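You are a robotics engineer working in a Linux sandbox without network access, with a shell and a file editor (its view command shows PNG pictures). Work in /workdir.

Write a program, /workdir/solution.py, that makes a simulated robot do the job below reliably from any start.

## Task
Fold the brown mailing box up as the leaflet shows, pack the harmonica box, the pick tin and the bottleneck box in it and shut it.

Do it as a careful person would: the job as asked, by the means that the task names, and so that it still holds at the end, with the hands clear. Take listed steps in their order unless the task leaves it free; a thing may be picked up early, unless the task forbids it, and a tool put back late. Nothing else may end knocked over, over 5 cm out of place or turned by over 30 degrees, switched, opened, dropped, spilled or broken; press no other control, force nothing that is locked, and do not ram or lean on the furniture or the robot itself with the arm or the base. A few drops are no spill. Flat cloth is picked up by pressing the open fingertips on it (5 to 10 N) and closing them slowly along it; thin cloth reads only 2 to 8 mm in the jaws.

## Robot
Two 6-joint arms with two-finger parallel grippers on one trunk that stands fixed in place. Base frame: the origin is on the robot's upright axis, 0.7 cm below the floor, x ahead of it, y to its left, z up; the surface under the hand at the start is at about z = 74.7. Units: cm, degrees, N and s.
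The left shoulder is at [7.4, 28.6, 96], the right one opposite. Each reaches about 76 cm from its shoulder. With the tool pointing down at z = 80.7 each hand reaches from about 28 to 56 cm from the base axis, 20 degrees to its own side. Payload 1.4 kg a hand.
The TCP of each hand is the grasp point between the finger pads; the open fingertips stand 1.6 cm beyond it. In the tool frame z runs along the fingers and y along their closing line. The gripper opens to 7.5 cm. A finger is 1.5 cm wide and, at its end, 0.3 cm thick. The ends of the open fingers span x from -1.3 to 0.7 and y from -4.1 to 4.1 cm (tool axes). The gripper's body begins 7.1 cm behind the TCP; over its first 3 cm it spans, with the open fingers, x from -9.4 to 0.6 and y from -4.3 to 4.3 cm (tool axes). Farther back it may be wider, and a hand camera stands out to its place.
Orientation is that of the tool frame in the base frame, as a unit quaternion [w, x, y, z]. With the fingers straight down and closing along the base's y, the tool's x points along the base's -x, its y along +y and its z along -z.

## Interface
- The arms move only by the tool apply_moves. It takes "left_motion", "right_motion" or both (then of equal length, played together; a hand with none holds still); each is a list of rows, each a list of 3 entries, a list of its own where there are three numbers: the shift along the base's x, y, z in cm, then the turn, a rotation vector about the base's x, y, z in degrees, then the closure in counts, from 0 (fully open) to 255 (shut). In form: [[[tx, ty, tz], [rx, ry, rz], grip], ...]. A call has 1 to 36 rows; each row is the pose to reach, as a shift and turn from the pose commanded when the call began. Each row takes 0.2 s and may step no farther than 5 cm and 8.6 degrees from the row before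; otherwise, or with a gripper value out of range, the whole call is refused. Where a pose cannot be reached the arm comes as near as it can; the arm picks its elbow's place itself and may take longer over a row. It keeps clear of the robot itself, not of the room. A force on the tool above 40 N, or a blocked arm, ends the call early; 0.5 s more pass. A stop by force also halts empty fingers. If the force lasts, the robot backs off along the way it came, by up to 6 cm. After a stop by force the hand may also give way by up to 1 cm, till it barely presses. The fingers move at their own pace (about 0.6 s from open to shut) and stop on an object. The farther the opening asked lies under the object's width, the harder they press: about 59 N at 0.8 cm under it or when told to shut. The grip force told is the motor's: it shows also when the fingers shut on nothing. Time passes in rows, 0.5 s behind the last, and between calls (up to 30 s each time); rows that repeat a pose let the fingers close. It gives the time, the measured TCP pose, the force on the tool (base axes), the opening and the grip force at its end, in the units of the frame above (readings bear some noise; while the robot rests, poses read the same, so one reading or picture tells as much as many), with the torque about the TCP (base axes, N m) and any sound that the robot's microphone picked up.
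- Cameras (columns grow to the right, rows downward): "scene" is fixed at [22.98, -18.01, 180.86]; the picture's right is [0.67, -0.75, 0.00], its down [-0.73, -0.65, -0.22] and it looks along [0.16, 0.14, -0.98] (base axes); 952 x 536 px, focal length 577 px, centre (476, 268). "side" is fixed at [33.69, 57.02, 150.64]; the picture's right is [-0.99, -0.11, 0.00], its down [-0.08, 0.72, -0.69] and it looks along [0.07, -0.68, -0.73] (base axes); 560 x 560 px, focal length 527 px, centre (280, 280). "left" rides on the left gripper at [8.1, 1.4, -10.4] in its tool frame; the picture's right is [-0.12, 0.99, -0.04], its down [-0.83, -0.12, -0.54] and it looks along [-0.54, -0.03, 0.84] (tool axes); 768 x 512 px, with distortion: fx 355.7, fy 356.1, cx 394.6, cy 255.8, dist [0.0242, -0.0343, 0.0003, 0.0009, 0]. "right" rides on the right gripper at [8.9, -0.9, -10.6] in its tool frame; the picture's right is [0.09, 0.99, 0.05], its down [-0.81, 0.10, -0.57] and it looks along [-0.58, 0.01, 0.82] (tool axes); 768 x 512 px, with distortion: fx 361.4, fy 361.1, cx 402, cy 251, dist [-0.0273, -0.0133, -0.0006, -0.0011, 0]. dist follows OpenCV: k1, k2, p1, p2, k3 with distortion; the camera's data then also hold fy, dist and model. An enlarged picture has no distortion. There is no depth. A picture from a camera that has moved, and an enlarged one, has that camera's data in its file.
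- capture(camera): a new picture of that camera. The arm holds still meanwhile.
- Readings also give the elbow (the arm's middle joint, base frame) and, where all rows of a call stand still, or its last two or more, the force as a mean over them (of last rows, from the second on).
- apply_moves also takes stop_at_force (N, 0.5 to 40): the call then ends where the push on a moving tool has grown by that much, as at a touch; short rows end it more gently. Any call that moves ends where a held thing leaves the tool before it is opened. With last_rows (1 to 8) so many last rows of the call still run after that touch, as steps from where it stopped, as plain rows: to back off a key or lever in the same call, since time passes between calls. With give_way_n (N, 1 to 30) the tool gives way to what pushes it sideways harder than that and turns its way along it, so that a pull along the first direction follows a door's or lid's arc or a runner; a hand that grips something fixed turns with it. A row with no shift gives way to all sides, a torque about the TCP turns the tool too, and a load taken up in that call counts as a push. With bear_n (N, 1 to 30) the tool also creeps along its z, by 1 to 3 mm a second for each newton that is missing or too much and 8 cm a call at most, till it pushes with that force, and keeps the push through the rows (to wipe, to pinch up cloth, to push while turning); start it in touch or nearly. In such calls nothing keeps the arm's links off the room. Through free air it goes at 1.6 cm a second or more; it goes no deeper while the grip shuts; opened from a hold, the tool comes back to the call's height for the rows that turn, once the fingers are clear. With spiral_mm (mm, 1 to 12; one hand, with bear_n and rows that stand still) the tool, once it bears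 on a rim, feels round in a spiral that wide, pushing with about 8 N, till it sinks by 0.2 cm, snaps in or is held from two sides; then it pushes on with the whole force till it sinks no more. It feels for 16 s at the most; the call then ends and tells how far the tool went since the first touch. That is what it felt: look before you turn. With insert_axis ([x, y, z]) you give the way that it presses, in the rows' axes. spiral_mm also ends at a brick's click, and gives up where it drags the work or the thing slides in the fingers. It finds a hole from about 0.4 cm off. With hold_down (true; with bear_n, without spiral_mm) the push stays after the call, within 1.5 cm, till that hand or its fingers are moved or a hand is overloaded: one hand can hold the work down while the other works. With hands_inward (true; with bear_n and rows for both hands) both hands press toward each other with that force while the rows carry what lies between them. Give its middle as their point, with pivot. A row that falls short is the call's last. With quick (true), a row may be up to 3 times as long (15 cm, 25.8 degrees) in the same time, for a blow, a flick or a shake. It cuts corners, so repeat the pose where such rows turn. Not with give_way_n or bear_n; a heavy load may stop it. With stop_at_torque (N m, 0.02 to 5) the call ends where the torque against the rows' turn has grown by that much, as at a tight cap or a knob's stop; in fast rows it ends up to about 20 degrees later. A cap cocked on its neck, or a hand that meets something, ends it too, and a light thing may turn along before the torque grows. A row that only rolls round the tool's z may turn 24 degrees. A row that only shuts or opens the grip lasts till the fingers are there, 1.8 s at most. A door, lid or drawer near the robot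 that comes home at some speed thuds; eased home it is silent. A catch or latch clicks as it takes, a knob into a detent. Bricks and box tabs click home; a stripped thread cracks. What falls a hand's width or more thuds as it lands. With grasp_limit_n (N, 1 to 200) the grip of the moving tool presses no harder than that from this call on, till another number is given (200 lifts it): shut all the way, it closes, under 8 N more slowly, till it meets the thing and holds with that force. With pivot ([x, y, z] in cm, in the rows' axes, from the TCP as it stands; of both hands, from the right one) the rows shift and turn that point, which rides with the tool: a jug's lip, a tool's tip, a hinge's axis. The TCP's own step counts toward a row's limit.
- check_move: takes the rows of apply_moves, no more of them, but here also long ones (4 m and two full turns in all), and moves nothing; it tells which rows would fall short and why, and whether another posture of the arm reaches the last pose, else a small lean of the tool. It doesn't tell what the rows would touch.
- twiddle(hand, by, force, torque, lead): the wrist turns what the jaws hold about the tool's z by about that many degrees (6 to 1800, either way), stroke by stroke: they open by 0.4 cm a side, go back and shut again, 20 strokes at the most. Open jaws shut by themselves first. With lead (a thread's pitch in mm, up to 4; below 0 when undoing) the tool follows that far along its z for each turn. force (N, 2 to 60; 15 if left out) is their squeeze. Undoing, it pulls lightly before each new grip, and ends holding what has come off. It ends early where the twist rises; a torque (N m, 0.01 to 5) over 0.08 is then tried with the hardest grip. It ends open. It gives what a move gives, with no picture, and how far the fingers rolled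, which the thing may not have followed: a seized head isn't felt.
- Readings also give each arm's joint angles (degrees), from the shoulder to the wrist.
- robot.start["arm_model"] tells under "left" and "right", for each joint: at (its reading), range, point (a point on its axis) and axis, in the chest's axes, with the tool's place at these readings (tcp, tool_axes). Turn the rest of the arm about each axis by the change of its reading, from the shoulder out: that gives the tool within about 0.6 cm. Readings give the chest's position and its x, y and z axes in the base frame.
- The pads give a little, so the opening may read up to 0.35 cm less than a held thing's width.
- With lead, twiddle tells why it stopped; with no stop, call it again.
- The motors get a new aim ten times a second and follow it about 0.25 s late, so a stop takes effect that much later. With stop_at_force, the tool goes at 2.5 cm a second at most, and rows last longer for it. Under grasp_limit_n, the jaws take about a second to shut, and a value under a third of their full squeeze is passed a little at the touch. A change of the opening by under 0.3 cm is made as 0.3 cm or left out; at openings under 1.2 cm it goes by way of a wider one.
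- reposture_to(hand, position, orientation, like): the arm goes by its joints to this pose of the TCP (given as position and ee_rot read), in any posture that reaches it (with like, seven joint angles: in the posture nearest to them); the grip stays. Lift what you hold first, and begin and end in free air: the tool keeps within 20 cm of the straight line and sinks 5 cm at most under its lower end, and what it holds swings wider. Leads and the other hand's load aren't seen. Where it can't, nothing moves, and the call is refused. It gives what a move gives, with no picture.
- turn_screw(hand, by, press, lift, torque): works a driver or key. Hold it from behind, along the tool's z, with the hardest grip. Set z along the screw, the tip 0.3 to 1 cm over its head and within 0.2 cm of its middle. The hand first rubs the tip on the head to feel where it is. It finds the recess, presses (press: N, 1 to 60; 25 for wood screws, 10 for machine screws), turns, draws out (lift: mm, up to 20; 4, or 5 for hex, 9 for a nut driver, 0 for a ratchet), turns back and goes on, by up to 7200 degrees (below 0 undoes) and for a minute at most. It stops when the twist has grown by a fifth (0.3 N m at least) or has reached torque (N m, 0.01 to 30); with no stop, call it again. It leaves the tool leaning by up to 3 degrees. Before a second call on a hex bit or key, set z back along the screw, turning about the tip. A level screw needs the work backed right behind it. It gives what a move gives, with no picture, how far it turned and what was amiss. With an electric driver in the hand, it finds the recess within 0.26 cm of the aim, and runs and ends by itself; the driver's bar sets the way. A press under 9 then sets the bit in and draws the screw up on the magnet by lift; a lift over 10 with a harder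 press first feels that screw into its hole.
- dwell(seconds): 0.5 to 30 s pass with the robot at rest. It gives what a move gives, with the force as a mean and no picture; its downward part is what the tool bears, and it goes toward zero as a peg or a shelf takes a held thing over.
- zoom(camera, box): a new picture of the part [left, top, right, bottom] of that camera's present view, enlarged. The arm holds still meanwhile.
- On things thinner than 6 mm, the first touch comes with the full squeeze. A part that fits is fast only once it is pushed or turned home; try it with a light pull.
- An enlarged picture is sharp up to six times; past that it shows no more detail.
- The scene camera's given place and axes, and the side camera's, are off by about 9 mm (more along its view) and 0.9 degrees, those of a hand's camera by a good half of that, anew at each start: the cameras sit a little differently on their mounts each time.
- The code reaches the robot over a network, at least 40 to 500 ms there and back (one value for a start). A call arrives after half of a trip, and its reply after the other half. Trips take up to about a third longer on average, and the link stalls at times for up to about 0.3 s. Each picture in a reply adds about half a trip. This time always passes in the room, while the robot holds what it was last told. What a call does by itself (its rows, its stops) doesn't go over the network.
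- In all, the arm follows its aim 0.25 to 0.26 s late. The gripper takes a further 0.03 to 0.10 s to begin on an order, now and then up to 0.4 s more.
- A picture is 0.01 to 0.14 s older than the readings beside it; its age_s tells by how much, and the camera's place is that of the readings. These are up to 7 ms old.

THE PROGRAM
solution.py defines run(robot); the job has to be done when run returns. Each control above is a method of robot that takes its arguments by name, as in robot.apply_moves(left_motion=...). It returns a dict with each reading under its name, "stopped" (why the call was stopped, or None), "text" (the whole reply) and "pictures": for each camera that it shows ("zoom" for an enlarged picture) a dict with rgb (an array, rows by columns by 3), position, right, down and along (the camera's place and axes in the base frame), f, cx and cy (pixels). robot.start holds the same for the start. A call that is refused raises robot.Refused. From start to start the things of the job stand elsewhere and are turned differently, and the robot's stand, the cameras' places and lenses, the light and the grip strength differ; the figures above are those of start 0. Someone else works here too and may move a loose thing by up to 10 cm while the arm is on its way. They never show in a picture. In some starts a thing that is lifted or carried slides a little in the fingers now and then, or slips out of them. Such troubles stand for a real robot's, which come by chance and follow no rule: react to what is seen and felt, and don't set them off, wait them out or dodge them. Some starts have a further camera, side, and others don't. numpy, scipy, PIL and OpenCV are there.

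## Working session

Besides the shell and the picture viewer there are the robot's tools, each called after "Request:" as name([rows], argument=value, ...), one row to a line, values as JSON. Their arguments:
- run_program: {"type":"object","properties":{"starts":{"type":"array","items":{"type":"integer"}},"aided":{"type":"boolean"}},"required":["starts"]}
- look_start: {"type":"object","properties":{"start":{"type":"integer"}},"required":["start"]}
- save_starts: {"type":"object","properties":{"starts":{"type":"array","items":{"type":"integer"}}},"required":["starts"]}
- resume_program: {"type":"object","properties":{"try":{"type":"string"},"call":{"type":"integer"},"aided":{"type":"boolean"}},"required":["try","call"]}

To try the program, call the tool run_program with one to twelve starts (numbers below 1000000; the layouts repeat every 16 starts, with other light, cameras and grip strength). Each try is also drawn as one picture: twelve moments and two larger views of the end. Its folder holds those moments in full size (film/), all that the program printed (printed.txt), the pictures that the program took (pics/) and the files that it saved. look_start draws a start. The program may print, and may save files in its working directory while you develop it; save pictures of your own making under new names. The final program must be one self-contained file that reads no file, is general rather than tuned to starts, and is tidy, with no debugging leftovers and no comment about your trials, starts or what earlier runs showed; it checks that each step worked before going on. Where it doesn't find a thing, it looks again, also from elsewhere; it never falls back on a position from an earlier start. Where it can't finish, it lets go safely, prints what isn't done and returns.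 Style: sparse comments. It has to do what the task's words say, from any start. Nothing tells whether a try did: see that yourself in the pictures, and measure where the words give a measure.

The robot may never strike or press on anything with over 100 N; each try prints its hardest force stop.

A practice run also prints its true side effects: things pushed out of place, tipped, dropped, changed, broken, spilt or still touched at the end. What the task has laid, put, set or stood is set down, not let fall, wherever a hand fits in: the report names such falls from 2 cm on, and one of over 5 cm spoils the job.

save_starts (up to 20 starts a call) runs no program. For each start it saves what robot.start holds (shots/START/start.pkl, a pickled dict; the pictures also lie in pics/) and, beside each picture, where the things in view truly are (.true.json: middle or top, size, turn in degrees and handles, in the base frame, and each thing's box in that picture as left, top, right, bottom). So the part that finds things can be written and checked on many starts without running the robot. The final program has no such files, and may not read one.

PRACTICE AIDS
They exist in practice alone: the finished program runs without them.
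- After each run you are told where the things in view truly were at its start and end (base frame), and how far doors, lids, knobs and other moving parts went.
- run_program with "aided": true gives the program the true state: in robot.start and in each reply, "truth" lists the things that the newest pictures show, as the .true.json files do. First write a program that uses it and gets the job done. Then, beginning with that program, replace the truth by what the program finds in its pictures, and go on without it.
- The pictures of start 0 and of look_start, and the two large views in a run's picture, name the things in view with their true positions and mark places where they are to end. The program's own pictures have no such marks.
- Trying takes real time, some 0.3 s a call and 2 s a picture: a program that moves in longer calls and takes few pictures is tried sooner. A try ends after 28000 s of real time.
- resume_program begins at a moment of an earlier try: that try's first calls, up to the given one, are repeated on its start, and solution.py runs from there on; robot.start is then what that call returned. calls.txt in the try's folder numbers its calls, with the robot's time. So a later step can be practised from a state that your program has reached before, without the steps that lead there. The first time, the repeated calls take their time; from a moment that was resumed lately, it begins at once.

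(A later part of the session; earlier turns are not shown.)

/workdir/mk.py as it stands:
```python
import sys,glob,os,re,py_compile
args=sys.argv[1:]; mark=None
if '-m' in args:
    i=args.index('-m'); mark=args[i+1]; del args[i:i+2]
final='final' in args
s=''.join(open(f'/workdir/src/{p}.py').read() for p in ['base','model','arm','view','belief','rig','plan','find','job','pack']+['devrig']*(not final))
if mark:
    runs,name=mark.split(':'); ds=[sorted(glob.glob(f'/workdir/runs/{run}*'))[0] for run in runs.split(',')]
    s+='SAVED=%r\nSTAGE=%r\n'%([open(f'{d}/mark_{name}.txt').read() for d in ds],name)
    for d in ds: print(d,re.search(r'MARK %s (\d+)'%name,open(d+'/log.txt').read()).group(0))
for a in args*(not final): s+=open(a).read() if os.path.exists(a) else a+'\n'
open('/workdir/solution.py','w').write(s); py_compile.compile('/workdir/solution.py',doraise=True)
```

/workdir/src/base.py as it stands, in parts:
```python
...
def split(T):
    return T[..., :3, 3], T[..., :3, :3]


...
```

View /workdir/tmp/v.png

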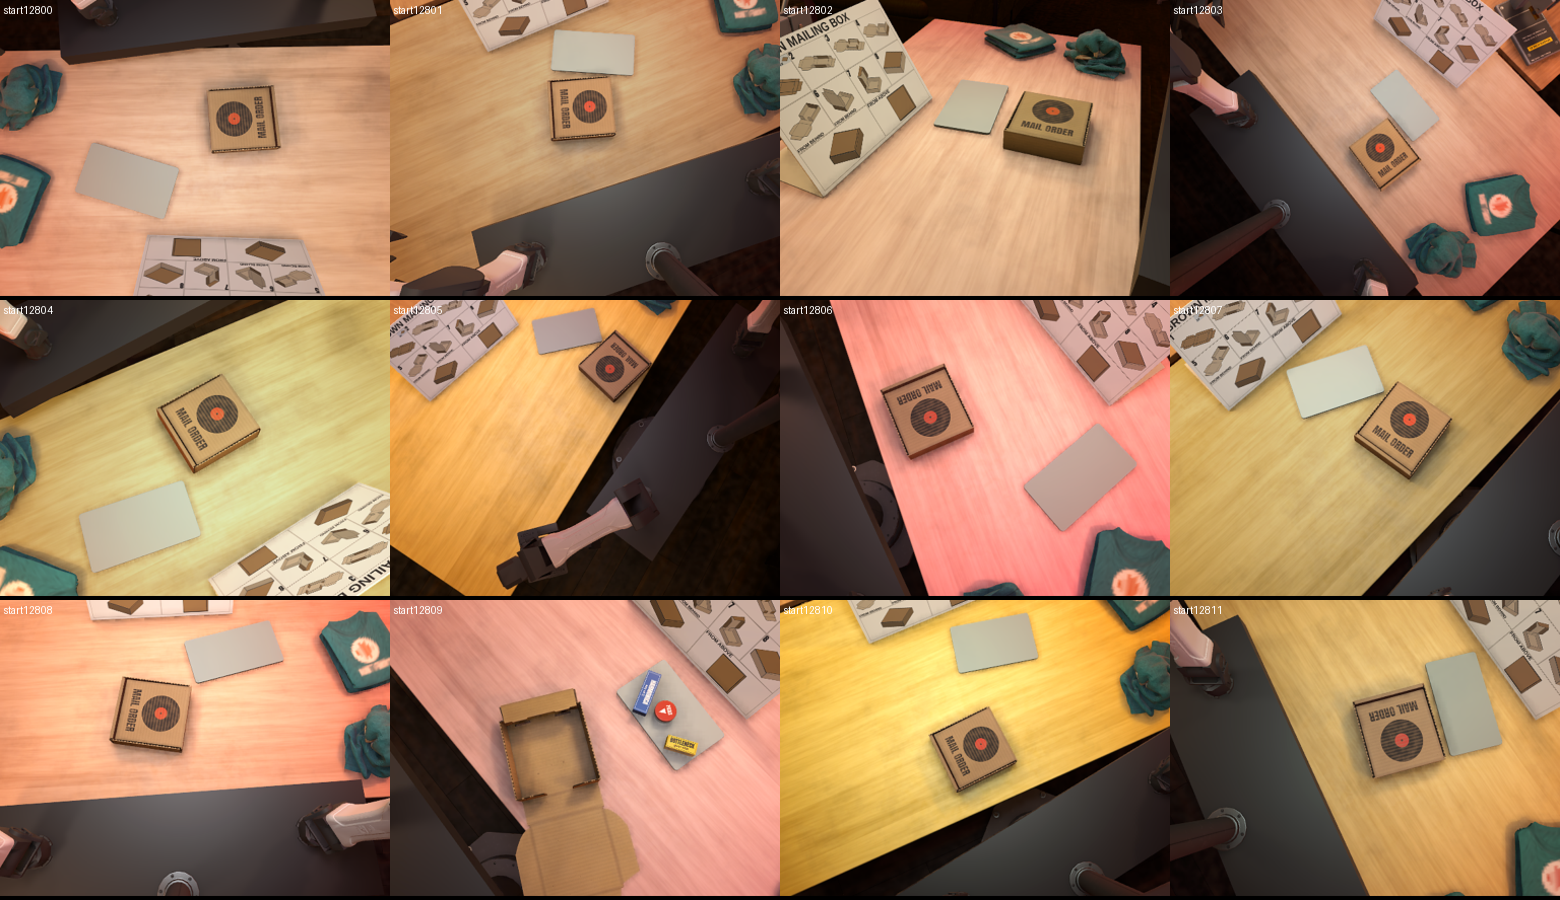

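View /workdir/runs/117_start12809/film.png

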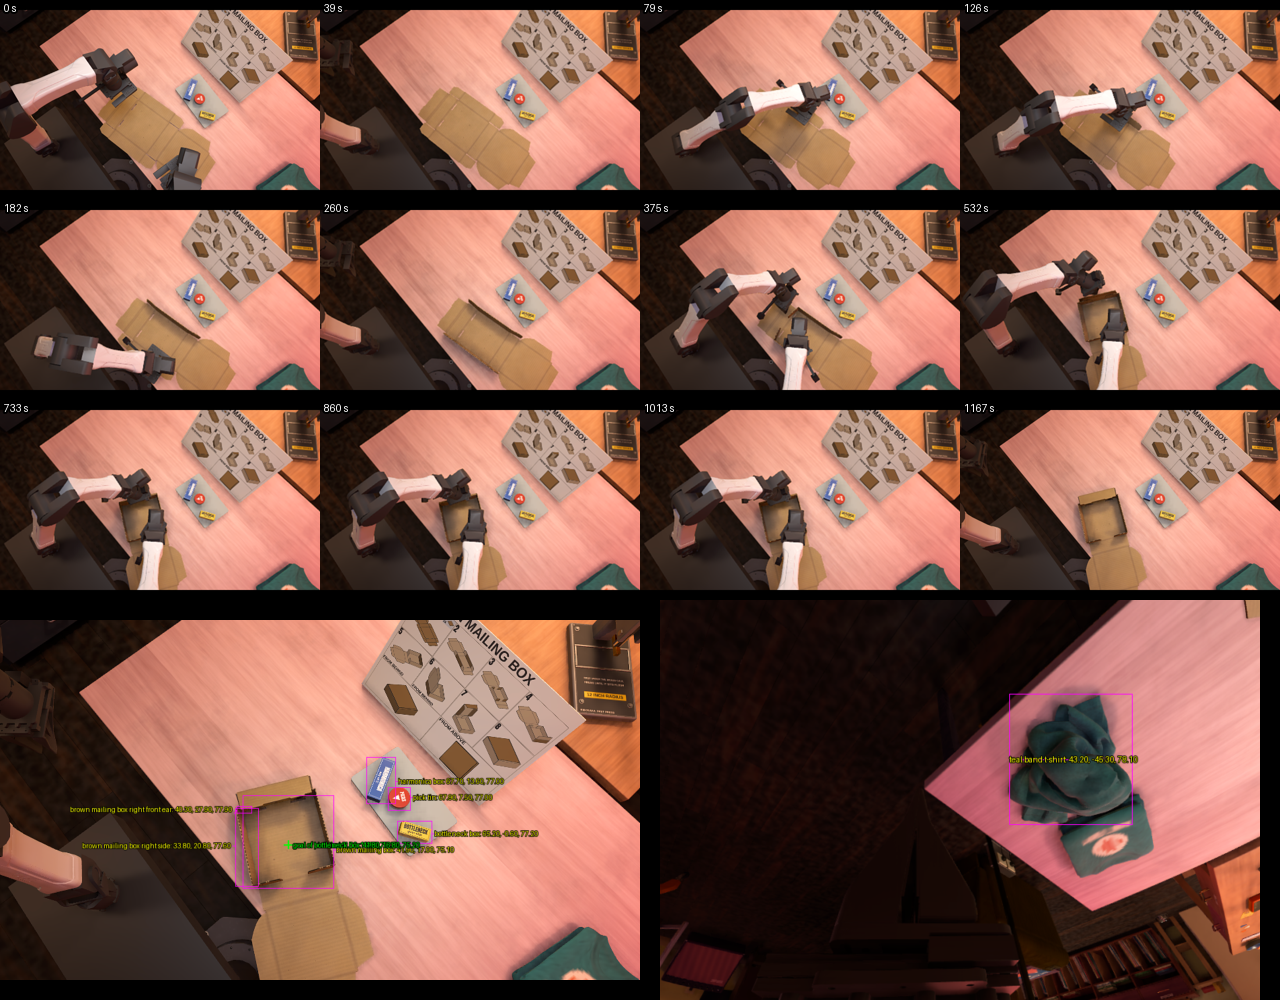

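```bash
cd /workdir && head -c 600 runs/117_start12809/calls.txt; echo; awk 'NR>=235 && NR<=300' runs/117_start12809/calls.txt | cut -c1-200; cat an; cat src/devrig.py
```

```text
1 3.0 s apply_moves
2 7.1 s apply_moves
3 7.5 s capture
4 8.0 s zoom
5 8.5 s zoom
6 22.3 s apply_moves
7 22.6 s capture
8 23.1 s zoom
9 23.6 s capture
10 26.9 s apply_moves
11 27.3 s capture
12 27.8 s zoom
13 28.3 s capture
14 32.9 s apply_moves
15 33.2 s capture
16 39.5 s apply_moves
17 43.6 s apply_moves
18 44.0 s capture
19 44.5 s zoom
20 45.0 s capture
21 48.1 s apply_moves
22 48.4 s capture
23 48.9 s zoom
24 49.4 s capture
25 54.1 s apply_moves
26 54.4 s capture
27 59.6 s apply_moves
28 59.9 s zoom
29 60.5 s zoom
30 61.4 s zoom
31 62.0 s zoom
32 62.6 s zoom
33 65.5 s zoom
34 68.1 s zoom
3
235 549.9 s apply_moves
236 551.3 s apply_moves
237 553.2 s apply_moves
238 557.5 s apply_moves
239 559.7 s apply_moves
240 561.7 s apply_moves
241 564.3 s apply_moves
242 565.9 s apply_moves
243 567.7 s apply_moves
244 572.0 s apply_moves
245 573.9 s apply_moves
246 575.7 s apply_moves
247 577.6 s apply_moves
248 579.8 s apply_moves
249 581.7 s apply_moves
250 584.4 s apply_moves
251 587.2 s apply_moves
252 589.1 s apply_moves
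253 591.0 s apply_moves
254 592.8 s apply_moves
255 594.7 s apply_moves
256 597.0 s apply_moves
257 598.8 s apply_moves
258 601.5 s apply_moves
259 604.3 s apply_moves
260 606.2 s apply_moves
261 608.0 s apply_moves
262 609.9 s apply_moves
263 611.8 s apply_moves
264 614.0 s apply_moves
265 616.4 s apply_moves
266 619.1 s apply_moves
267 622.0 s apply_moves
268 623.9 s apply_moves
269 625.7 s apply_moves
270 627.6 s apply_moves
271 629.4 s apply_moves
272 631.7 s apply_moves
273 633.1 s apply_moves
274 634.2 s apply_moves
275 635.4 s apply_moves
276 637.3 s apply_moves
277 643.2 s apply_moves
278 645.0 s apply_moves
279 646.1 s reposture_to
280 646.4 s zoom
281 646.9 s zoom
282 647.4 s capture
283 658.4 s apply_moves
284 658.7 s capture
285 665.1 s apply_moves
286 666.2 s reposture_to
287 668.9 s apply_moves
288 669.9 s apply_moves
289 673.2 s apply_moves
290 674.6 s apply_moves
291 676.1 s apply_moves
292 677.6 s apply_moves
293 679.2 s apply_moves
294 681.9 s apply_moves
295 683.3 s apply_moves
296 685.4 s apply_moves
297 689.7 s apply_moves
298 691.9 s apply_moves
299 694.0 s apply_moves
300 696.7 s apply_moves
#!/bin/bash
for d in /workdir/runs/$1*; do echo "== ${d##*/}"; grep -h "MISHAP\|TROUBLE\|!!\|LOST\|TILT\|draw\|change_hold\|press_front\|shut:" $d/log.txt | grep -v "heard: click, click" | sed 's/the force on the tool passed its limit at//; s/; the commanded pose is now the measured one//; s/stopped in row/row/; s/^ *//' | cut -c1-${2:-110}; grep -ho "bc [A-Z+-]*:\|overbend [A-Z+-]*:\|stand_up [A-Z+-]*:\|\] [FB]E.:" $d/log.txt | sort | uniq -c | awk '$1>1' | tr -s ' ' | tr '\n' ';'; echo; done


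import pickle, time, base64, zlib
np.set_printoptions(suppress=True, precision=2, linewidth=220)
TR={'left side':'side-','right side':'side+','left front ear':'front ear-','right front ear':'front ear+','left back ear':'back ear-','right back ear':'back ear+','front wall':'front','wall top':'top','inner wall':'inner','back wall':'back','lid':'lid','left lid wing':'wing-','right lid wing':'wing+','lid flap':'flap'}
AB={'side-':'S-','side+':'S+','front ear-':'FE-','front ear+':'FE+','back ear-':'BE-','back ear+':'BE+','front':'F','top':'T','inner':'I','back':'B','lid':'L','wing-':'W-','wing+':'W+','flap':'FL'}
def truebox(T):
    b=T['base']; B=Box(x=b['centre'][0],y=b['centre'][1],z=(b['centre'][2]+sum(b['foot_top_z']))/3-0.15,yaw=b['yaw'])
    for k,v in TR.items():
        if k in T: B[v]=T[k]['now']
    if b['tilt']>6 and B['back']>6:
        t=B['tip']=b['tilt']; B['x'],B['y'],_=B.at(0,-9.15*(1-cosd(t)),0); B['z']-=9.15*sind(t)
    return B
def draw(view,box,col=(0,255,0),im=None,r=20):
    if im is None: im=view.rgb[:,:,::-1].copy()
    k,P,*_=box.edges(view.p); UV=view.project(P)
    for kk,uv,ok in zip(k,UV,view.shows(UV)):
        if ok: cv2.circle(im,(int(uv[0]*16),int(uv[1]*16)),r,col if not EDGE_CREASE[kk] else (255,128,0),-1,cv2.LINE_AA,4)
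    return im
SAVED=STAGE=UNTIL=None; NOSIDE=False; VERBOSE=()
STAGES=['survey','fold_sides','fold_ears','fold_front','fold_back','fold_wings','pack_all','shut_lid']
import io,traceback
Plain=Job
LAST=[0,0]; _weigh=Belief.weigh
def weigh(b,views,guesses,*a):
    LAST[:]=_weigh(b,views,guesses,*a),guesses; return LAST[0]
Belief.weigh=weigh
class Job(Plain):
    verbose=False
    def __init__(self, robot):
        self.truth={}; self.n=0; self.shots=[]; self.t=0; self.tag=''; self.fresh=set(); self.chosen=''
        self.robot=robot
        if not SAVED: super().__init__(robot)
        else:
            class U(pickle.Unpickler):
                def persistent_load(s,k): return self if k=='self' else globals()[k]
            self.__dict__.update(min((U(io.BytesIO(zlib.decompress(base64.b64decode(s)))).load() for s in SAVED),key=lambda d:sum(norm((a.reading@pose(-TIP))[:3,3]-robot.start[a.name+'_position']) for a in d['arms'])+abs(d['t']-robot.start['t'])))
            for a in self.arms: a.error=self.belief.x[self.belief.part[a.name+' arm']]
        if NOSIDE is True or NOSIDE==2 and not SAVED and round(self.fixed['scene'].p0[0]*100)%2: self.fixed.pop('side',None)
        self.log('cameras',*self.fixed)
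        self.note(robot.start)
    def mark(self,name):
        self.call('dwell',seconds=0.5)
        for v in self.fixed.values(): v.rgb=v.tones=v.free=None
        class P(pickle.Pickler):
            def persistent_id(s,o): return 'self' if o is self else o.__name__ if isinstance(o,type) and globals().get(o.__name__) is o and o.__module__==__name__ else None
        f=io.BytesIO(); P(f).dump({k:v for k,v in self.__dict__.items() if k not in('robot','shots','views','reply')})
        open('mark_%s.txt'%name,'w').write(base64.b64encode(zlib.compress(f.getvalue())).decode())
        self.log('MARK',name,self.n,'t=%.0f'%self.t)
    def log(self,*a):
        with open('log.txt','a') as f: print(*a,file=f)
    def note(self,r):
        self.t=r.get('t',self.t); self.reply=r
        for t in r.get('truth') or []:
            k=t['name'].replace('brown mailing box','').strip() or 'base'; self.truth[k]=t; self.fresh.add(TR.get(k,k))
    def call(self,control,**kw):
        self.n+=1
        if control=='apply_moves': self.fresh=set()
        r=super().call(control,**kw); self.note(r)
        if control not in('zoom','capture','check_move'):
            extra=[l for l in r['text'].split('\n') if not re.match(r'(None|stops so|t:|left_|right_|chest|left joints|right joints)',l)]
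            if extra: self.log('   !! [%d]'%self.n,self.tag,re.sub(r'\(the readings.*|out of reach, app.*?can:','',' / '.join(extra)))
        return r
    def play(self,arm,rows,options,*a):
        ok=super().play(arm,rows,options,*a); r=self.reply
        with open('moves.pkl','ab') as f: pickle.dump(dict(n=self.n,ok=ok,side=arm.side,sent=arm.sent,rows=rows,read=arm.reading,F=r[arm.name+'_contact_force'],Fm=arm.force,M=r[arm.name+'_moment'],tag=self.tag,w=arm.opening),f)
        with open('long.txt','a') as f: print(self.state(),file=f)
        if self.tag.split(' ')[0] in VERBOSE and not self.__dict__.get('travelling'): self.snap()
        return ok
    def travel(self,*a,**k):
        self.travelling=True
        try: super().travel(*a,**k)
        finally: self.travelling=False
    def view(self,camera,*a):
        v=super().view(camera,*a); v.n,v.cam=self.n,camera; self.__dict__.setdefault('views',[]).append(v); del self.views[:-6]
        return v
    def keep(self,view,im=None):
        cv2.imwrite('v%04d.jpg'%view.n,view.rgb[:,:,::-1] if im is None else im,[1,85])
        self.shots.append(dict(n=view.n,cam=view.cam,tag=self.tag))
        pickle.dump(self.shots,open('shots.pkl','wb'))
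    def packview(self,v):
        return dict(view={a:b for a,b in v.__dict__.items() if a not in('rgb','tones','free')},rgb=cv2.imencode('.jpg',v.rgb,[1,97,cv2.IMWRITE_JPEG_SAMPLING_FACTOR,0x111111])[1],free=cv2.imencode('.png',v.free)[1])
    def look(self,cameras,*a,**k):
        before=(self.belief.x.copy(),self.belief.C.copy())
        ok=super().look(cameras,*a,**k); vs=self.views[-len(cameras):]; s,guesses=LAST
        for v in vs: self.keep(v,draw(v,self.box))
        pickle.dump(dict(views=[self.packview(v) for v in vs],before=before,truth=self.truth,fresh=self.fresh,a=[guesses],tag=self.tag,s=s),open('f%04d.pkl'%self.n,'wb'))
        if s<0.55 and len(cameras)>1 or s<0.55 and 'scene' in cameras: self.log('   [%d] %s %s %.2f'%(self.n,self.tag,'+'.join(c[:2] for c in cameras),s))
        return ok
    def spot(self,item,near,cameras):
        ok=super().spot(item,near,cameras); vs=self.views[-len(cameras):]; t=self.truth.get(item.name)
        for v in vs:
            im=v.rgb[:,:,::-1].copy()
            if ok: cv2.polylines(im,[cv2.convexHull(np.int32(v.project(moved(item.T,item.corners))))],True,(0,255,0),1)
            self.keep(v,im)
        pickle.dump(dict(views=[self.packview(v) for v in vs],near=near,item=item.name,truth=self.truth,x=self.belief.x),open('i%04d.pkl'%self.n,'wb'))
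        self.log('   [%d] spot %s %s'%(self.n,item.name[:4],'+'.join(c[:2] for c in cameras)),'LOST' if not ok else item.place.round(1),*([] if not(ok and t) else ['err',(item.place-V(*t['centre'][:2],t['foot_top_z'][0])).round(1),'' if item.round else '%+.0f'%wrap(atand(item.T[1,0],item.T[0,0])-t['yaw'],180),'TILT%d'%t['tilt'] if t['tilt']>3 else '']))
        return ok
    def snap(self,size=44,at=(0,3,3)):
        self.keep(self.view('side' if 'side' in self.fixed else 'scene',min((a.tip for a in self.arms if not a.holding and not (a.push==HOLD).all()),key=lambda p:norm(p-self.box.at(0,5,0))),30))
    def review(self,*a,**k):
        r=super().review(*a,**k); self.log(self.state(True)); return r
    def set_hands(self,o):
        if o.score<0.5: self.log('   set %s %.2f'%(self.tag,o.score),o.arm and o.arm.name)
        return super().set_hands(o)
    def recover(self):
        self.log('   MISHAP',self.tag,sys.exc_info()[1]); super().recover(); self.log(self.state(True))
    def state(self,review=False):
        b=self.box; f=lambda v,d:'['+' '.join('%.*f'%(d,x) for x in v)+']'
        T=truebox(self.truth) if 'base' in self.truth else b; key='was%d'%review
        was=self.__dict__.get(key,Box()); self.__dict__[key]=dict(T)
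        d=[wrap(b[k]-T[k]) for k in STATE[:4]]; s=''
        if max(abs(wrap(T[k]-was[k])) for k in STATE)>1: s+='box %.1f %.1f %.0f '%(T['x'],T['y'],T['yaw'])+('tilt%d '%self.truth['base']['tilt'] if 'base' in self.truth and self.truth['base']['tilt'] else '')
        if (np.abs(d)>[.5,.5,.35,2]).any(): s+='ERR(%+.1f %+.1f %+.1f %+.0f) '%tuple(d)
        wrong=lambda k: review and k in self.fresh and abs(b[k]-T[k])>5 and k not in('top','inner')
        s+=' '.join('%s=%.0f%s'%(AB[k],T[k],'(%.0f)'%b[k] if wrong(k) else '') for k in AB if abs(T[k]-was[k])>1.5 or wrong(k))
        if not review: s+=''.join(' | %s%s F%s w%.1f'%(a.name[0].upper(),f((inv(b.T)@a.pose)[:3,3],1),f(a.force@b.T[:3,:3],0),a.opening) for a in self.arms if a.tip[2]<b['z']+20 and not (a.push==HOLD).all())
        return '[%d] %s: %s'%(self.n,self.tag,s)
import sys
def tagged(name):
    def f(self,*a,**k):
        if name in STAGES and not (STAGES.index(STAGE) if STAGE else -1)<STAGES.index(name)<=(STAGES.index(UNTIL) if UNTIL else 9): return
        old=self.tag; self.tag=' '.join([name]+[AB.get(v,v) if isinstance(v,str) else v.name[:4] if isinstance(v,Item) else '%.0f,%.0f,%.0f'%(v['x'],v['y'],v['yaw']) for v in (a[0][-1:] if name=='carry' else a[:1]) if isinstance(v,(str,Item,Box))])
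        try: r=getattr(Plain,name)(self,*a,**k)
        except Exception as e:
            if name in STAGES: self.log('TROUBLE',self.tag,repr(e),*([] if isinstance(e,Trouble) else traceback.format_exc().split('\n')[-7:-2]))
            raise
        if name in STAGES: self.mark(name)
        self.tag=old; return r
    setattr(Job,name,f)
for _n in STAGES+'break_crease stand_up overbend carry fold_ear lift_front roll_front lift_back raise_back lay_lid shut pack draw press_front tuck change_hold'.split(): tagged(_n)
def why(g,st,box=None):
    box=box or g.box
    for arm in [a for a in g.arms if not a.holding and st.only in (None,a)]:
        P=box.T@st.poses; E=arm.ease(P)
        R=np.array([room(hand_at(arm,st.poses[:,i],s.opening),box.but(s.angles),s.floor,st.held) for i,s in enumerate(st.stages[:1]+st.stages)]).T+0.5
        C=np.array([g.clear_of_things(hand_at(arm,P[:,i],s.opening),st.held) for i,s in enumerate(st.stages[:1]+st.stages)]).T/1.5
        i=np.argmax(np.min([E,R,C],0).min(1))
        g.log('  why',arm.name,'x%.0f t%.0f'%(st.grips[i][0,3],atand(st.grips[i][0,2],st.grips[i][2,2])),'ease',E[i].round(1),'room',R[i].round(1),'things',C[i].round(1),'q',Posture(arm.side,P[i,np.argmin(E[i])]).q.round())
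```

```bash
cd /workdir && ls runs/117_start12809/pics | grep png | awk -F_ '$1>205' | tr '\n' ' '; cat sh.py; python3 mk.py "UNTIL='fold_front'"
```

```text
206_zoom.png 207_right.png 212_left.png 220_zoom.png 221_zoom.png 222_left.png 224_left.png 236_zoom.png 237_zoom.png 238_left.png 243_left.png 253_zoom.png 254_zoom.png 255_left.png 257_left.png 324_zoom.png 325_zoom.png 326_left.png 329_left.png 385_zoom.png 386_zoom.png 387_left.png 389_left.png 443_zoom.png 444_zoom.png 445_left.png 448_left.png 501_zoom.png 502_zoom.png 503_left.png 505_left.png 559_zoom.png 560_zoom.png 561_left.png """sh.py RUN cols n n n...: a run's own pictures"""
import cv2,numpy as np,glob,sys
d=sorted(glob.glob(f'/workdir/runs/{sys.argv[1]}*'))[0]+'/pics/'; c=int(sys.argv[2]); ns=list(map(int,sys.argv[3:])); W=1500//c
def g(n):
    f=glob.glob(d+'%03d_*.png'%n)[0]; im=cv2.imread(f)
    h,w=im.shape[:2]
    if 'zoom' in f: im=im[h//6:h*5//6+h//8,w//7:w*6//7]
    im=cv2.resize(im,(W,W*5//6)); cv2.putText(im,f.split('/')[-1],(5,20),0,0.6,(255,0,0),2); return im
ims=[g(n) for n in ns]; ims+=[0*ims[0]]*(-len(ims)%c)
cv2.imwrite('/workdir/tmp/v.png',np.vstack([np.hstack(ims[i:i+c]) for i in range(0,len(ims),c)]))
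```

Request:
run_program(starts=[12809], aided=true)

```text
start 12809: the program ran to its end; ended at 595 s after 261 calls; force stops 0; side effects: none; picture: runs/118_start12809/film.png
truly, at the start (base frame, cm): brown mailing box middle [39.7, 15.2, 75.1], turned -166.0 degrees; harmonica box middle [67.7, 13.6, 77.0], turned -152.0 degrees; brown mailing box inside top [39.7, 15.0, 75.2], turned -166.0 degrees; pick tin middle [67.9, 7.5, 77.0], turned -119.0 degrees; bottleneck box middle [65.2, -0.6, 77.2], turned -57.0 degrees; brown mailing box front wall middle [36.9, 26.5, 75.1], turned to -0.0 degrees (shut 90.0, open 0.0); brown mailing box wall top middle [36.2, 29.3, 75.1], turned to -0.0 degrees (shut 90.0, open 0.0); brown mailing box right lid wing middle [35.3, -9.9, 75.1], turned to 0.0 degrees (shut 90.0, open 0.0); brown mailing box inner wall middle [35.5, 32.1, 75.1], turned to 0.0 degrees (shut 90.0, open 0.0); brown mailing box right front ear middle [26.0, 23.9, 75.1], turned to -0.0 degrees (shut 90.0, open 0.0); brown mailing box right back ear middle [31.6, 1.2, 75.1], turned to 0.0 degrees (shut 90.0, open 0.0); brown mailing box left front ear middle [47.8, 29.2, 75.1], turned to -0.0 degrees (shut 90.0, open 0.0); brown mailing box lid middle [45.1, -7.1, 75.1], turned to 0.0 degrees (shut 90.0, open 0.0); brown mailing box right side middle [28.8, 12.5, 75.1], turned to 0.0 degrees (shut 90.0, open 0.0); brown mailing box back wall middle [42.5, 3.8, 75.1], turned to -0.0 degrees (shut 90.0, open 0.0); brown mailing box lid flap middle [47.7, -17.6, 75.1], turned to 0.0 degrees (shut 90.0, open 0.0)
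truly, at the end (base frame, cm): brown mailing box middle [42.2, 17.5, 75.1], turned 155.0 degrees; harmonica box middle [67.7, 13.6, 77.0], turned -152.0 degrees; brown mailing box inside top [42.2, 17.4, 75.2], turned 155.0 degrees; pick tin middle [67.9, 7.5, 77.0], turned -119.0 degrees; bottleneck box middle [65.2, -0.6, 77.2], turned -57.0 degrees; teal band t-shirt middle [43.2, -45.3, 78.1], its own corners (two of the hem, then the upper outer ends) [[35.3, -46.0, 75.1], [42.5, -45.0, 75.0], [48.4, -55.0, 75.0], [37.5, -37.8, 75.0]], the middle of its top edge [51.6, -47.3, 75.4], 20% lying open; brown mailing box right front ear middle [40.8, 28.0, 77.7], turned to 89.6 degrees (shut 90.0, open 0.0); brown mailing box right side middle [34.4, 21.2, 77.6], turned to 88.7 degrees (shut 90.0, open 0.0)
truly, parts that move: brown mailing box front wall turns from 90 (shut) to 0 (open) degrees: -0 at the start, -0 to 93.9 on the way, 89.5 at the end; brown mailing box wall top turns from 90 (shut) to 0 (open) degrees: -0 at the start, -0 to 97.3 on the way, 80 at the end; brown mailing box right lid wing turns from 90 (shut) to 0 (open) degrees: 0 at the start, 0 to 0.1 on the way, 0.1 at the end; brown mailing box inner wall turns from 90 (shut) to 0 (open) degrees: 0 at the start, 0 to 107.6 on the way, 99 at the end; brown mailing box right front ear turns from 90 (shut) to 0 (open) degrees: -0 at the start, -11.1 to 131.6 on the way, 89.6 at the end; brown mailing box right back ear turns from 90 (shut) to 0 (open) degrees: 0 at the start, -11.1 to 151.4 on the way, 89.1 at the end; brown mailing box left front ear turns from 90 (shut) to 0 (open) degrees: -0 at the start, -17.9 to 131.5 on the way, 89.6 at the end; brown mailing box lid turns from 90 (shut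) to 0 (open) degrees: 0 at the start, -0.1 to 0.8 on the way, -0 at the end
```

```bash
cd /workdir && cp old/final_116.py solution.py && grep -h "roll_front" runs/118_start12809/long.txt | cut -c1-150; sed -n 212,240p runs/117_start12809/calls.txt | tr '\n' ';'; echo; sed -n 212,262p runs/118_start12809/calls.txt | tr '\n' ';'; python3 sh.py 117_start12809 3 253 254 257 324 325 326
```

```text
[223] roll_front:  | L[1.9 -21.8 5.5] F[-4 -8 -2] w0.0
[225] roll_front:  | L[2.0 -21.8 5.6] F[-1 -1 -0] w0.0 | R[-0.2 7.8 4.5] F[1 1 2] w0.0
[226] roll_front:  | L[2.0 -21.8 5.6] F[-1 -1 -1] w0.0
[227] roll_front:  | L[0.2 -19.3 2.4] F[1 -0 1] w0.0
[228] roll_front: S-=79 S+=79 FE-=89 FE+=89 F=88 T=6 I=5 | L[0.0 -9.0 9.1] F[-3 -4 -1] w0.0
[229] roll_front: FE-=108 FE+=108 F=94 T=14 I=12 | L[0.0 -7.7 8.8] F[-1 -6 -0] w1.0
[230] roll_front: FE-=110 FE+=110 T=41 I=13 | L[0.1 -6.7 7.8] F[2 -2 4] w2.5
[231] roll_front: S-=81 S+=81 FE-=107 FE+=106 T=50 I=30 | L[0.2 -6.9 6.3] F[-3 -1 9] w3.6
[232] roll_front: T=48 I=37 | L[0.2 -6.9 6.0] F[3 4 15] w3.6
[233] roll_front: S-=86 S+=86 FE-=88 FE+=88 F=74 T=70 I=35 | L[0.2 -8.4 5.8] F[-0 4 18] w3.5
[234] roll_front: S-=87 S+=87 T=78 I=27 | L[0.1 -8.0 5.7] F[0 -3 16] w3.5
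[235] roll_front: F=77 T=80 I=23 | L[0.2 -8.1 5.7] F[0 -1 4] w2.9
[236] roll_front: F=79 T=78 I=31 | L[0.1 -8.1 5.2] F[4 1 19] w3.8
[237] roll_front: F=82 I=29 | L[0.2 -8.2 5.3] F[2 0 5] w2.8
[238] roll_front: S-=90 S+=90 F=88 T=97 I=36 | L[1.0 -7.5 2.8] F[-1 -1 6] w3.8
[240] roll_front: I=51 | L[0.9 -7.9 2.7] F[-1 -0 -1] w2.7
[241] roll_front:  | L[0.8 -7.8 2.6] F[4 2 7] w2.6
[241] roll_front:  | L[0.8 -7.8 2.6] F[4 2 7] w2.6
[242] roll_front: I=57 | L[1.2 -7.6 0.8] F[0 -1 2] w3.1
[243] roll_front: S-=88 S+=88 T=73 I=108 | L[1.3 -8.6 0.7] F[2 1 -1] w0.8
[244] roll_front: T=76 I=103 | L[0.3 -8.7 1.7] F[-0 -0 -1] w1.5
[245] roll_front:  | L[0.3 -8.7 1.7] F[-1 -1 -1] w0.8
[246] roll_front:  | L[0.6 -8.5 1.2] F[-1 -0 27] w0.8
[247] roll_front: T=80 I=100 | L[0.6 -8.5 1.2] F[-1 -0 26] w0.9
[248] roll_front:  | L[0.3 -8.7 1.6] F[3 0 3] w0.9
[249] roll_front:  | L[0.3 -8.7 2.2] F[4 2 -1] w2.0
[250] roll_front:  | L[0.3 -8.7 2.3] F[-0 0 -1] w2.5
[251] roll_front:  | L[2.0 -8.8 5.9] F[-2 -2 -0] w2.5
212 505.1 s apply_moves;213 505.5 s zoom;214 506.0 s zoom;215 506.5 s capture;216 515.2 s apply_moves;217 515.6 s capture;218 521.9 s apply_moves;219 524.5 s apply_moves;220 525.6 s apply_moves;221 526.6 s apply_moves;222 527.9 s apply_moves;223 531.5 s apply_moves;224 532.6 s apply_moves;225 533.8 s apply_moves;226 535.1 s apply_moves;227 536.1 s apply_moves;228 537.2 s apply_moves;229 538.6 s apply_moves;230 540.5 s apply_moves;231 542.2 s apply_moves;232 544.3 s apply_moves;233 545.7 s apply_moves;234 547.2 s apply_moves;235 549.9 s apply_moves;236 551.3 s apply_moves;237 553.2 s apply_moves;238 557.5 s apply_moves;239 559.7 s apply_moves;240 561.7 s apply_moves;
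212 489.5 s apply_moves;213 491.2 s apply_moves;214 493.0 s apply_moves;215 496.7 s apply_moves;216 505.5 s dwell;217 509.2 s apply_moves;218 510.6 s apply_moves;219 512.0 s apply_moves;220 512.4 s zoom;221 512.9 s zoom;222 513.4 s capture;223 521.8 s apply_moves;224 522.1 s capture;225 528.3 s apply_moves;226 531.0 s apply_moves;227 532.2 s apply_moves;228 535.9 s apply_moves;229 537.5 s apply_moves;230 538.7 s apply_moves;231 540.0 s apply_moves;232 541.0 s apply_moves;233 542.1 s apply_moves;234 543.9 s apply_moves;235 545.4 s apply_moves;236 546.8 s apply_moves;237 548.4 s apply_moves;238 549.6 s apply_moves;239 551.4 s apply_moves;240 553.4 s apply_moves;241 555.0 s apply_moves;242 556.8 s apply_moves;243 559.5 s apply_moves;244 560.9 s apply_moves;245 562.8 s apply_moves;246 567.1 s apply_moves;247 568.9 s apply_moves;248 571.2 s apply_moves;249 573.0 s apply_moves;250 574.4 s apply_moves;251 575.6 s apply_moves;252 576.0 s zoom;253 576.5 s zoom;254 577.0 s capture;255 579.5 s dwell;256 580.6 s apply_moves;257 582.2 s apply_moves;258 583.7 s apply_moves;259 585.5 s apply_moves;260 588.8 s apply_moves;261 594.5 s apply_moves;
```

View /workdir/tmp/v.png

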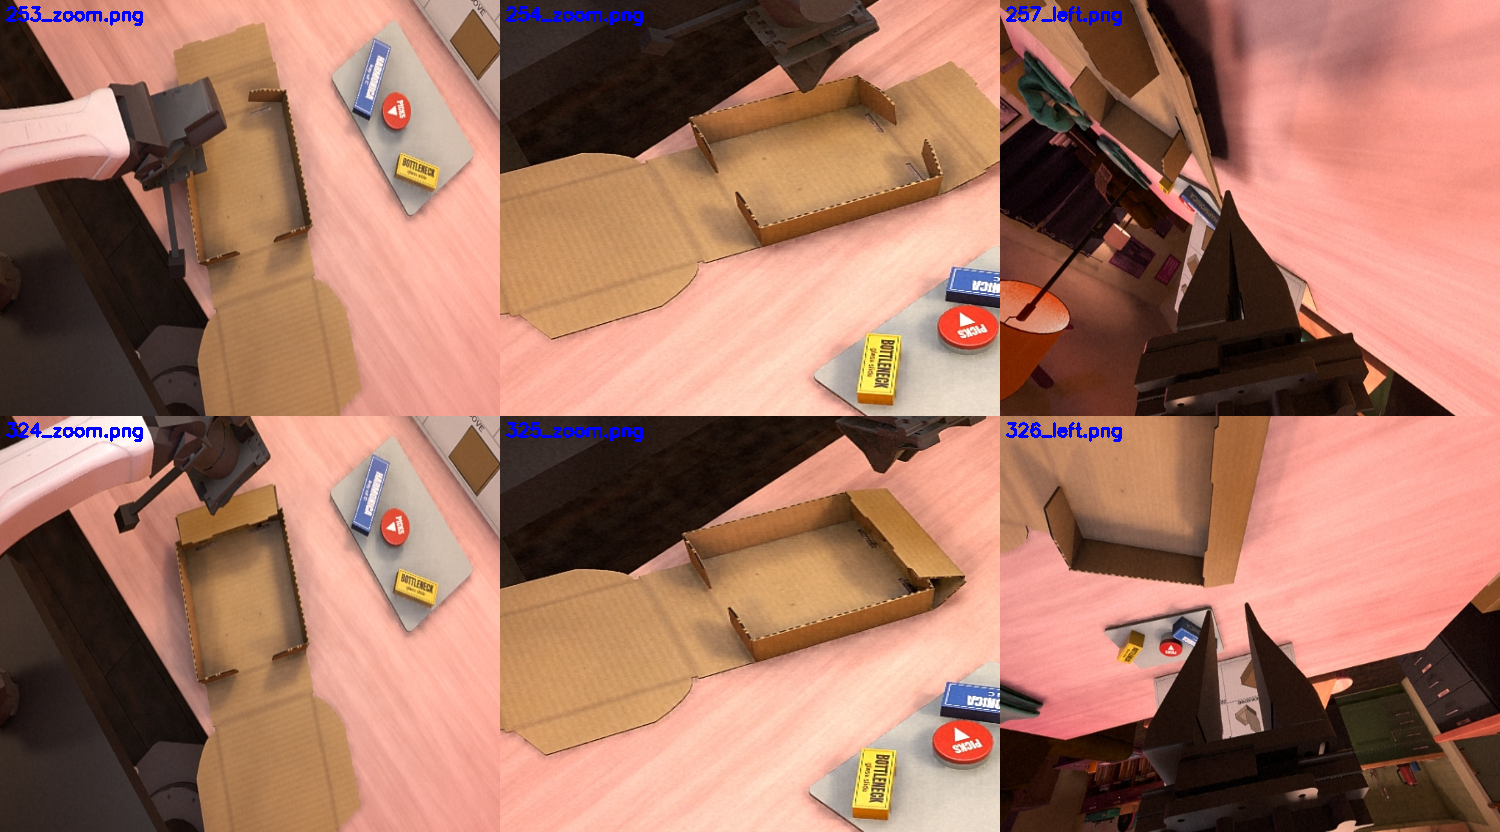

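```bash
cd /workdir && cat > tmp/tm.py <<'E'
import glob,re
rows=[]
for f in sorted(glob.glob('runs/*/long.txt'),key=lambda f:int(f.split('/')[1].split('_')[0])):
    run=f.split('/')[1]
    if int(run.split('_')[0])<70: continue
    L=[l for l in open(f) if 'roll_front' in l or 'press_front' in l]
    if not L: continue
    T=[int(x) for l in L for x in re.findall(r' T=(\d+)',l)]; I=[int(x) for l in L for x in re.findall(r' I=(\d+)',l)]
    if T and I: rows.append((run,max(T),max(I),T[-1],I[-1],len(L),any('press_front' in l for l in L)))
print(len(rows))
for r in rows:
    if r[1]<90 or r[2]>110 or r[5]>36 or r[6]: print(r)
E
python3 tmp/tm.py
```

```text
127
('080_start7', 88, 108, 80, 100, 27, False)
('081_start0', 62, 122, 21, 12, 66, False)
('081_start13', 61, 123, 61, 122, 45, False)
('081_start3', 57, 122, 31, 23, 101, False)
('081_start5', 91, 112, 74, 106, 72, False)
('082_start3', 94, 108, 78, 105, 98, False)
('083_start1', 24, 13, 12, 1, 29, False)
('085_start15', 154, 24, 154, 20, 134, False)
('088_start24', 98, 91, 49, 40, 129, False)
('091_start24', 82, 109, 74, 102, 198, True)
('092_start24', 82, 108, 81, 100, 21, True)
('093_start66', 97, 110, 79, 101, 41, False)
('093_start73', 62, 122, 35, 74, 296, True)
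('095_start94', 99, 106, 81, 100, 43, False)
('095_start80', 98, 111, 80, 100, 39, False)
('100_start163', 97, 111, 80, 100, 32, False)
```

```bash
cd /workdir && grep -h "roll_front\|press_front" runs/093_start73/long.txt | cut -c1-130 | sed -n '4,40p;66,84p'; cat p_rb.py; grep -n "def hand_pieces" -A22 src/*.py | cut -c1-170; grep -n "Panel(" src/model.py | cut -c1-170
```

```text
[240] roll_front:  | L[1.4 -22.5 5.4] F[-1 -1 1] w0.0 | R[0.1 6.6 0.7] F[1 1 0] w0.0
[241] roll_front:  | L[1.4 -19.9 2.3] F[1 0 3] w0.0 | R[0.1 6.6 0.7] F[-0 1 -0] w0.0
[242] roll_front: box 39.5 0.6 -173 tilt1 ERR(-0.5 +1.5 -0.0 -1) S-=78 S+=77 FE-=86 FE+=85 F=75 T=6 I=6 | L[1.6 -9.1 9.5] F[2 -3 -
[243] roll_front: box 39.9 -2.1 -173 tilt1 ERR(-0.9 +4.2 +0.1 -1) F=77 | L[1.3 -6.8 9.2] F[-3 0 -0] w1.0 | R[0.1 6.6 0.7] F[0 0 1]
[244] roll_front: box 40.7 -8.8 -173 ERR(-1.7 +10.9 +0.2 -1) FE-=78 FE+=78 F=50 T=3 I=3 | L[1.3 -6.5 6.9] F[0 -1 1] w3.1 | R[0.1 6
[245] roll_front: ERR(-1.7 +11.8 +0.2 -1) F=35 T=1 | L[1.5 -8.1 4.5] F[-1 -0 1] w3.5 | R[0.1 6.6 0.7] F[-0 0 0] w0.0
[246] roll_front: ERR(-1.7 +11.8 +0.2 -1)  | L[1.8 -9.3 3.0] F[1 -1 0] w3.5 | R[0.1 6.6 0.7] F[0 -0 1] w0.0
[247] roll_front: ERR(-1.7 +11.8 +0.2 -1)  | L[2.0 -11.2 1.8] F[-1 1 1] w3.5 | R[0.1 6.6 0.7] F[1 1 0] w0.0
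[248] roll_front: ERR(-1.9 +12.5 +0.2 -1)  | L[1.4 -7.8 2.5] F[-1 -1 1] w3.5 | R[0.1 6.6 0.7] F[-0 0 0] w0.0
[249] roll_front: ERR(-1.9 +12.5 +0.2 -1)  | L[1.3 -7.7 1.9] F[-1 0 1] w2.8 | R[0.1 6.6 0.7] F[1 1 1] w0.0
[250] roll_front: ERR(-1.9 +12.9 +0.2 -1) F=27 | L[1.8 -8.5 0.4] F[-0 -0 1] w3.1 | R[0.1 6.6 0.7] F[-0 -0 1] w0.0
[251] roll_front: ERR(-1.9 +12.9 +0.2 -1)  | L[1.6 -9.1 0.8] F[-1 1 -1] w0.0 | R[0.1 6.6 0.7] F[0 0 0] w0.0
[252] roll_front: ERR(-1.9 +12.9 +0.2 -1)  | L[1.6 -9.2 1.9] F[-3 4 -2] w2.0 | R[0.1 6.6 0.7] F[-0 1 0] w0.0
[253] roll_front: ERR(-1.9 +12.9 +0.2 -1)  | L[1.5 -9.0 2.3] F[0 1 -1] w2.5 | R[0.1 6.6 0.7] F[0 1 0] w0.0
[254] roll_front: ERR(-1.9 +12.9 +0.2 -1)  | L[1.3 -8.9 6.4] F[-0 -0 -1] w2.5 | R[0.1 6.6 0.7] F[0 1 -0] w0.0
[255] roll_front: ERR(-1.9 +12.9 +0.2 -1) BE-=80 | L[1.3 -8.9 6.5] F[-1 1 -0] w2.5
[256] roll_front: ERR(-1.9 +12.9 +0.2 -1)  | L[-0.1 -9.0 16.8] F[-1 1 -2] w2.5
[260] roll_front:  | L[1.4 -22.1 6.1] F[-2 1 -0] w0.0
[262] roll_front:  | L[1.4 -22.1 6.0] F[-0 0 2] w0.0 | R[-0.4 8.1 4.0] F[6 1 1] w0.0
[264] roll_front:  | L[1.4 -22.1 6.1] F[0 1 1] w0.0
[265] roll_front:  | L[1.5 -22.1 5.8] F[-0 0 1] w0.0
[266] roll_front:  | L[1.7 -19.7 3.0] F[1 -1 2] w0.0
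[267] roll_front: FE-=89 FE+=89 F=88 T=5 I=4 | L[1.4 -9.1 9.5] F[7 -8 -2] w0.0
[268] roll_front: FE-=108 FE+=105 F=94 T=13 I=11 | L[1.4 -7.4 9.2] F[7 -11 -0] w1.0
[269] roll_front: FE-=111 FE+=107 T=34 I=13 | L[1.4 -6.6 8.1] F[3 -6 4] w2.7
[270] roll_front: S-=80 S+=80 FE-=109 FE+=109 T=53 I=22 | L[1.4 -6.5 6.4] F[-3 3 9] w3.5
[271] roll_front: T=50 I=34 | L[1.2 -6.6 5.9] F[-3 6 10] w3.5
[272] roll_front: FE-=104 FE+=105 F=89 T=54 | L[1.2 -7.0 5.9] F[-2 5 16] w3.5
[273] roll_front: FE-=109 FE+=109 F=92 T=56 I=27 | L[1.4 -6.4 5.8] F[1 -3 13] w3.5
[274] roll_front: FE-=106 | L[1.3 -7.0 5.8] F[-3 3 3] w2.8
[275] roll_front: T=51 I=39 | L[1.3 -7.2 5.4] F[4 -4 8] w3.8
[276] roll_front: FE-=101 FE+=103 T=54 I=35 | L[1.3 -7.4 5.5] F[-1 2 5] w2.8
[277] roll_front: T=51 I=44 | L[1.4 -7.6 5.3] F[-2 0 10] w3.8
[278] roll_front: FE-=96 FE+=100 T=53 | L[1.4 -7.7 5.2] F[1 -1 2] w2.9
[279] roll_front: S-=86 FE-=93 FE+=93 T=55 I=77 | L[1.4 -8.0 3.6] F[-1 2 6] w3.8
[281] roll_front: FE-=91 FE+=91 F=89 I=83 | L[1.6 -7.8 3.5] F[-1 -0 0] w2.7
[282] roll_front:  | L[1.5 -7.8 3.5] F[-1 1 4] w2.6
[307] roll_front:  | L[1.3 -8.7 1.4] F[2 -1 27] w0.9
[308] roll_front:  | L[1.3 -8.7 1.4] F[2 -1 27] w0.9
[309] roll_front:  | L[1.3 -8.7 0.8] F[0 -0 25] w0.9
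[310] roll_front:  | L[1.3 -8.7 0.6] F[-3 4 1] w0.9
[311] roll_front: T=50 I=112 | L[1.2 -8.2 2.0] F[-7 9 -2] w2.0
[312] roll_front: T=48 I=105 | L[1.2 -7.6 1.7] F[2 -2 1] w2.8
[313] roll_front: I=109 | L[1.4 -7.9 0.3] F[1 0 2] w3.1
[314] roll_front: T=58 I=122 | L[1.4 -8.7 0.2] F[-3 4 -2] w0.8
[315] roll_front: T=53 I=118 | L[1.4 -8.5 1.0] F[-1 2 -2] w1.6
[316] roll_front: T=57 I=122 | L[1.4 -8.8 1.0] F[0 1 -0] w0.8
[317] roll_front:  | L[1.3 -8.7 1.1] F[1 0 27] w0.8
[318] roll_front: T=60 I=119 | L[1.3 -8.6 1.2] F[2 -1 27] w0.9
[319] roll_front:  | L[1.3 -8.6 1.2] F[2 -1 27] w0.9
[320] roll_front:  | L[1.2 -8.6 0.4] F[1 0 24] w0.9
[321] roll_front:  | L[1.5 -8.7 0.2] F[3 -3 0] w0.9
[322] roll_front: T=50 I=113 | L[1.3 -8.2 1.9] F[-5 7 -2] w2.0
[323] roll_front: T=48 I=104 | L[1.2 -7.6 1.8] F[4 -4 3] w2.8
[324] roll_front: I=108 | L[1.5 -7.8 0.3] F[-4 5 1] w3.1
[325] roll_front: T=58 I=122 | L[1.5 -8.7 0.3] F[-4 6 -3] w0.8
def _rb(self):
    self.take_for_lid()
    start, length = self.box['back'] + self.box['lid'], LID + PANELS['flap'].reach
    work = self.push_lid([closing(a, length) for a in steps(start, 98, 18)])
    self.log('grip',work.grip.round(2).tolist())
    work.move([(work.stroke.stages[0].T,)], step=2)
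    for a in steps(start, 98, 8):
        work.move([(closing(a, length).T,)], step=2)
        self.keep(self.view(work.arm.name)); self.keep(self.view('scene',self.box.at(0,14,10),50))
        T=truebox(self.truth); self.log(round(a),{k:round(T[k]) for k in('back','lid','flap','tip','back ear+','back ear-')},sorted(self.fresh&{'back','lid','flap'}),(inv(self.box.T)@work.arm.pose)[:3,3].round(1),(inv(self.box.T)@work.arm.aim)[:3,3].round(1))
    raise Trouble('stop')
Plain.raise_back=_rb
src/arm.py:102:def hand_pieces(opening, camera):
src/arm.py-103-    """The hand as convex pieces, in tool axes from the fingertips: four of the fingers, then body and camera."""
src/arm.py-104-    pieces = []
src/arm.py-105-    for s in (1, -1):
src/arm.py-106-        def ys(thickness):
src/arm.py-107-            return s * opening / 2, s * (opening / 2 + thickness)
src/arm.py-108-        middle = block((-5.0, 0.75), ys(1.5), [-4.9])
src/arm.py-109-        pieces += [block((-0.55, 0.55), ys(0.25), [0]) + middle,
src/arm.py-110-                   middle + block([-9.15], ys(2.2), [-6.3]) + block((-9.15, 0.85), ys(2.5), [-8.2])]
src/arm.py-111-    wide = max(4.3, opening / 2 + 2.5)
src/arm.py-112-    pieces += [block((-9.15, 0.85), (-wide, wide), (-8.0, -10.8)), block((-9.0, -1.2), (-3, 3), (-10.8, -16)),
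src/arm.py-113-               np.array(block((-1.5, 1.5), (-1.3, 1.3), (-1.6, 1.4))) + camera + V(0.5, 0, -0.6),
src/arm.py-114-               np.array(block((-9.5, 0), (-0.7, 0.7), (-1.2, 0))) + camera]
src/arm.py-115-    return [np.array(p, float) for p in pieces]
src/arm.py-116-
src/arm.py-117-
src/arm.py-118-def hand_balls(opening, camera):
src/arm.py-119-    """The hand as balls (x, y, z, radius), which are the more generous the farther they are from the fingertips."""
src/arm.py-120-    balls = []
src/arm.py-121-    for depth in (0.25, 0.9, 1.6, 2.4, 3.3, 4.4, 5.7, 7.2):
src/arm.py-122-        r = np.interp(depth, [0, 4.9, 8.2], [0.13, 0.75, 1.25])
src/arm.py-123-        xs = np.linspace(np.interp(depth, [0, 4.9, 6.3], [-0.55, -5.0, -9.15]) + r, 0.65 - r, 3 + (depth > 5))
src/arm.py-124-        balls += [(*c, r) for c in block(xs, (-opening / 2 - r, opening / 2 + r), [-depth])]
33:        Panel('floor', None, (0, 0), (1, 0), mirrored([(8.65, -9.15), (8.65, 9.15)])),
34:        Panel('front', 'floor', (0, -9.15), (0, -1), mirrored([(8.79, -9.15), (8.79, -14.27), (8.39, -14.27)])),
35:        Panel('top', 'front', (0, -14.27), (0, -1), mirrored([(8.39, -14.27), (8.39, -14.92)])),
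36:        Panel('inner', 'top', (0, -14.92), (0, -1),
38:        Panel('back', 'floor', (0, 9.15), (0, 1), mirrored([(8.67, 9.15), (8.67, 14.27), (8.25, 14.27)])),
39:        Panel('lid', 'back', (0, 14.27), (0, 1), mirrored([(8.25, 14.27), (8.25, 31.56)])),
40:        Panel('flap', 'lid', (0, 31.56), (0, 1), mirrored([(7.72, 31.56), (6.5, 35.83)]))]
45:            Panel('side' + tag, 'floor', (s * 8.65, 0), (s, 0),
47:            Panel('front ear' + tag, 'side' + tag, (0, -8.85), (0, -1),
49:            Panel('back ear' + tag, 'side' + tag, (0, 8.85), (0, 1),
51:            Panel('wing' + tag, 'lid', (s * 8.25, 0), (s, 0),
```

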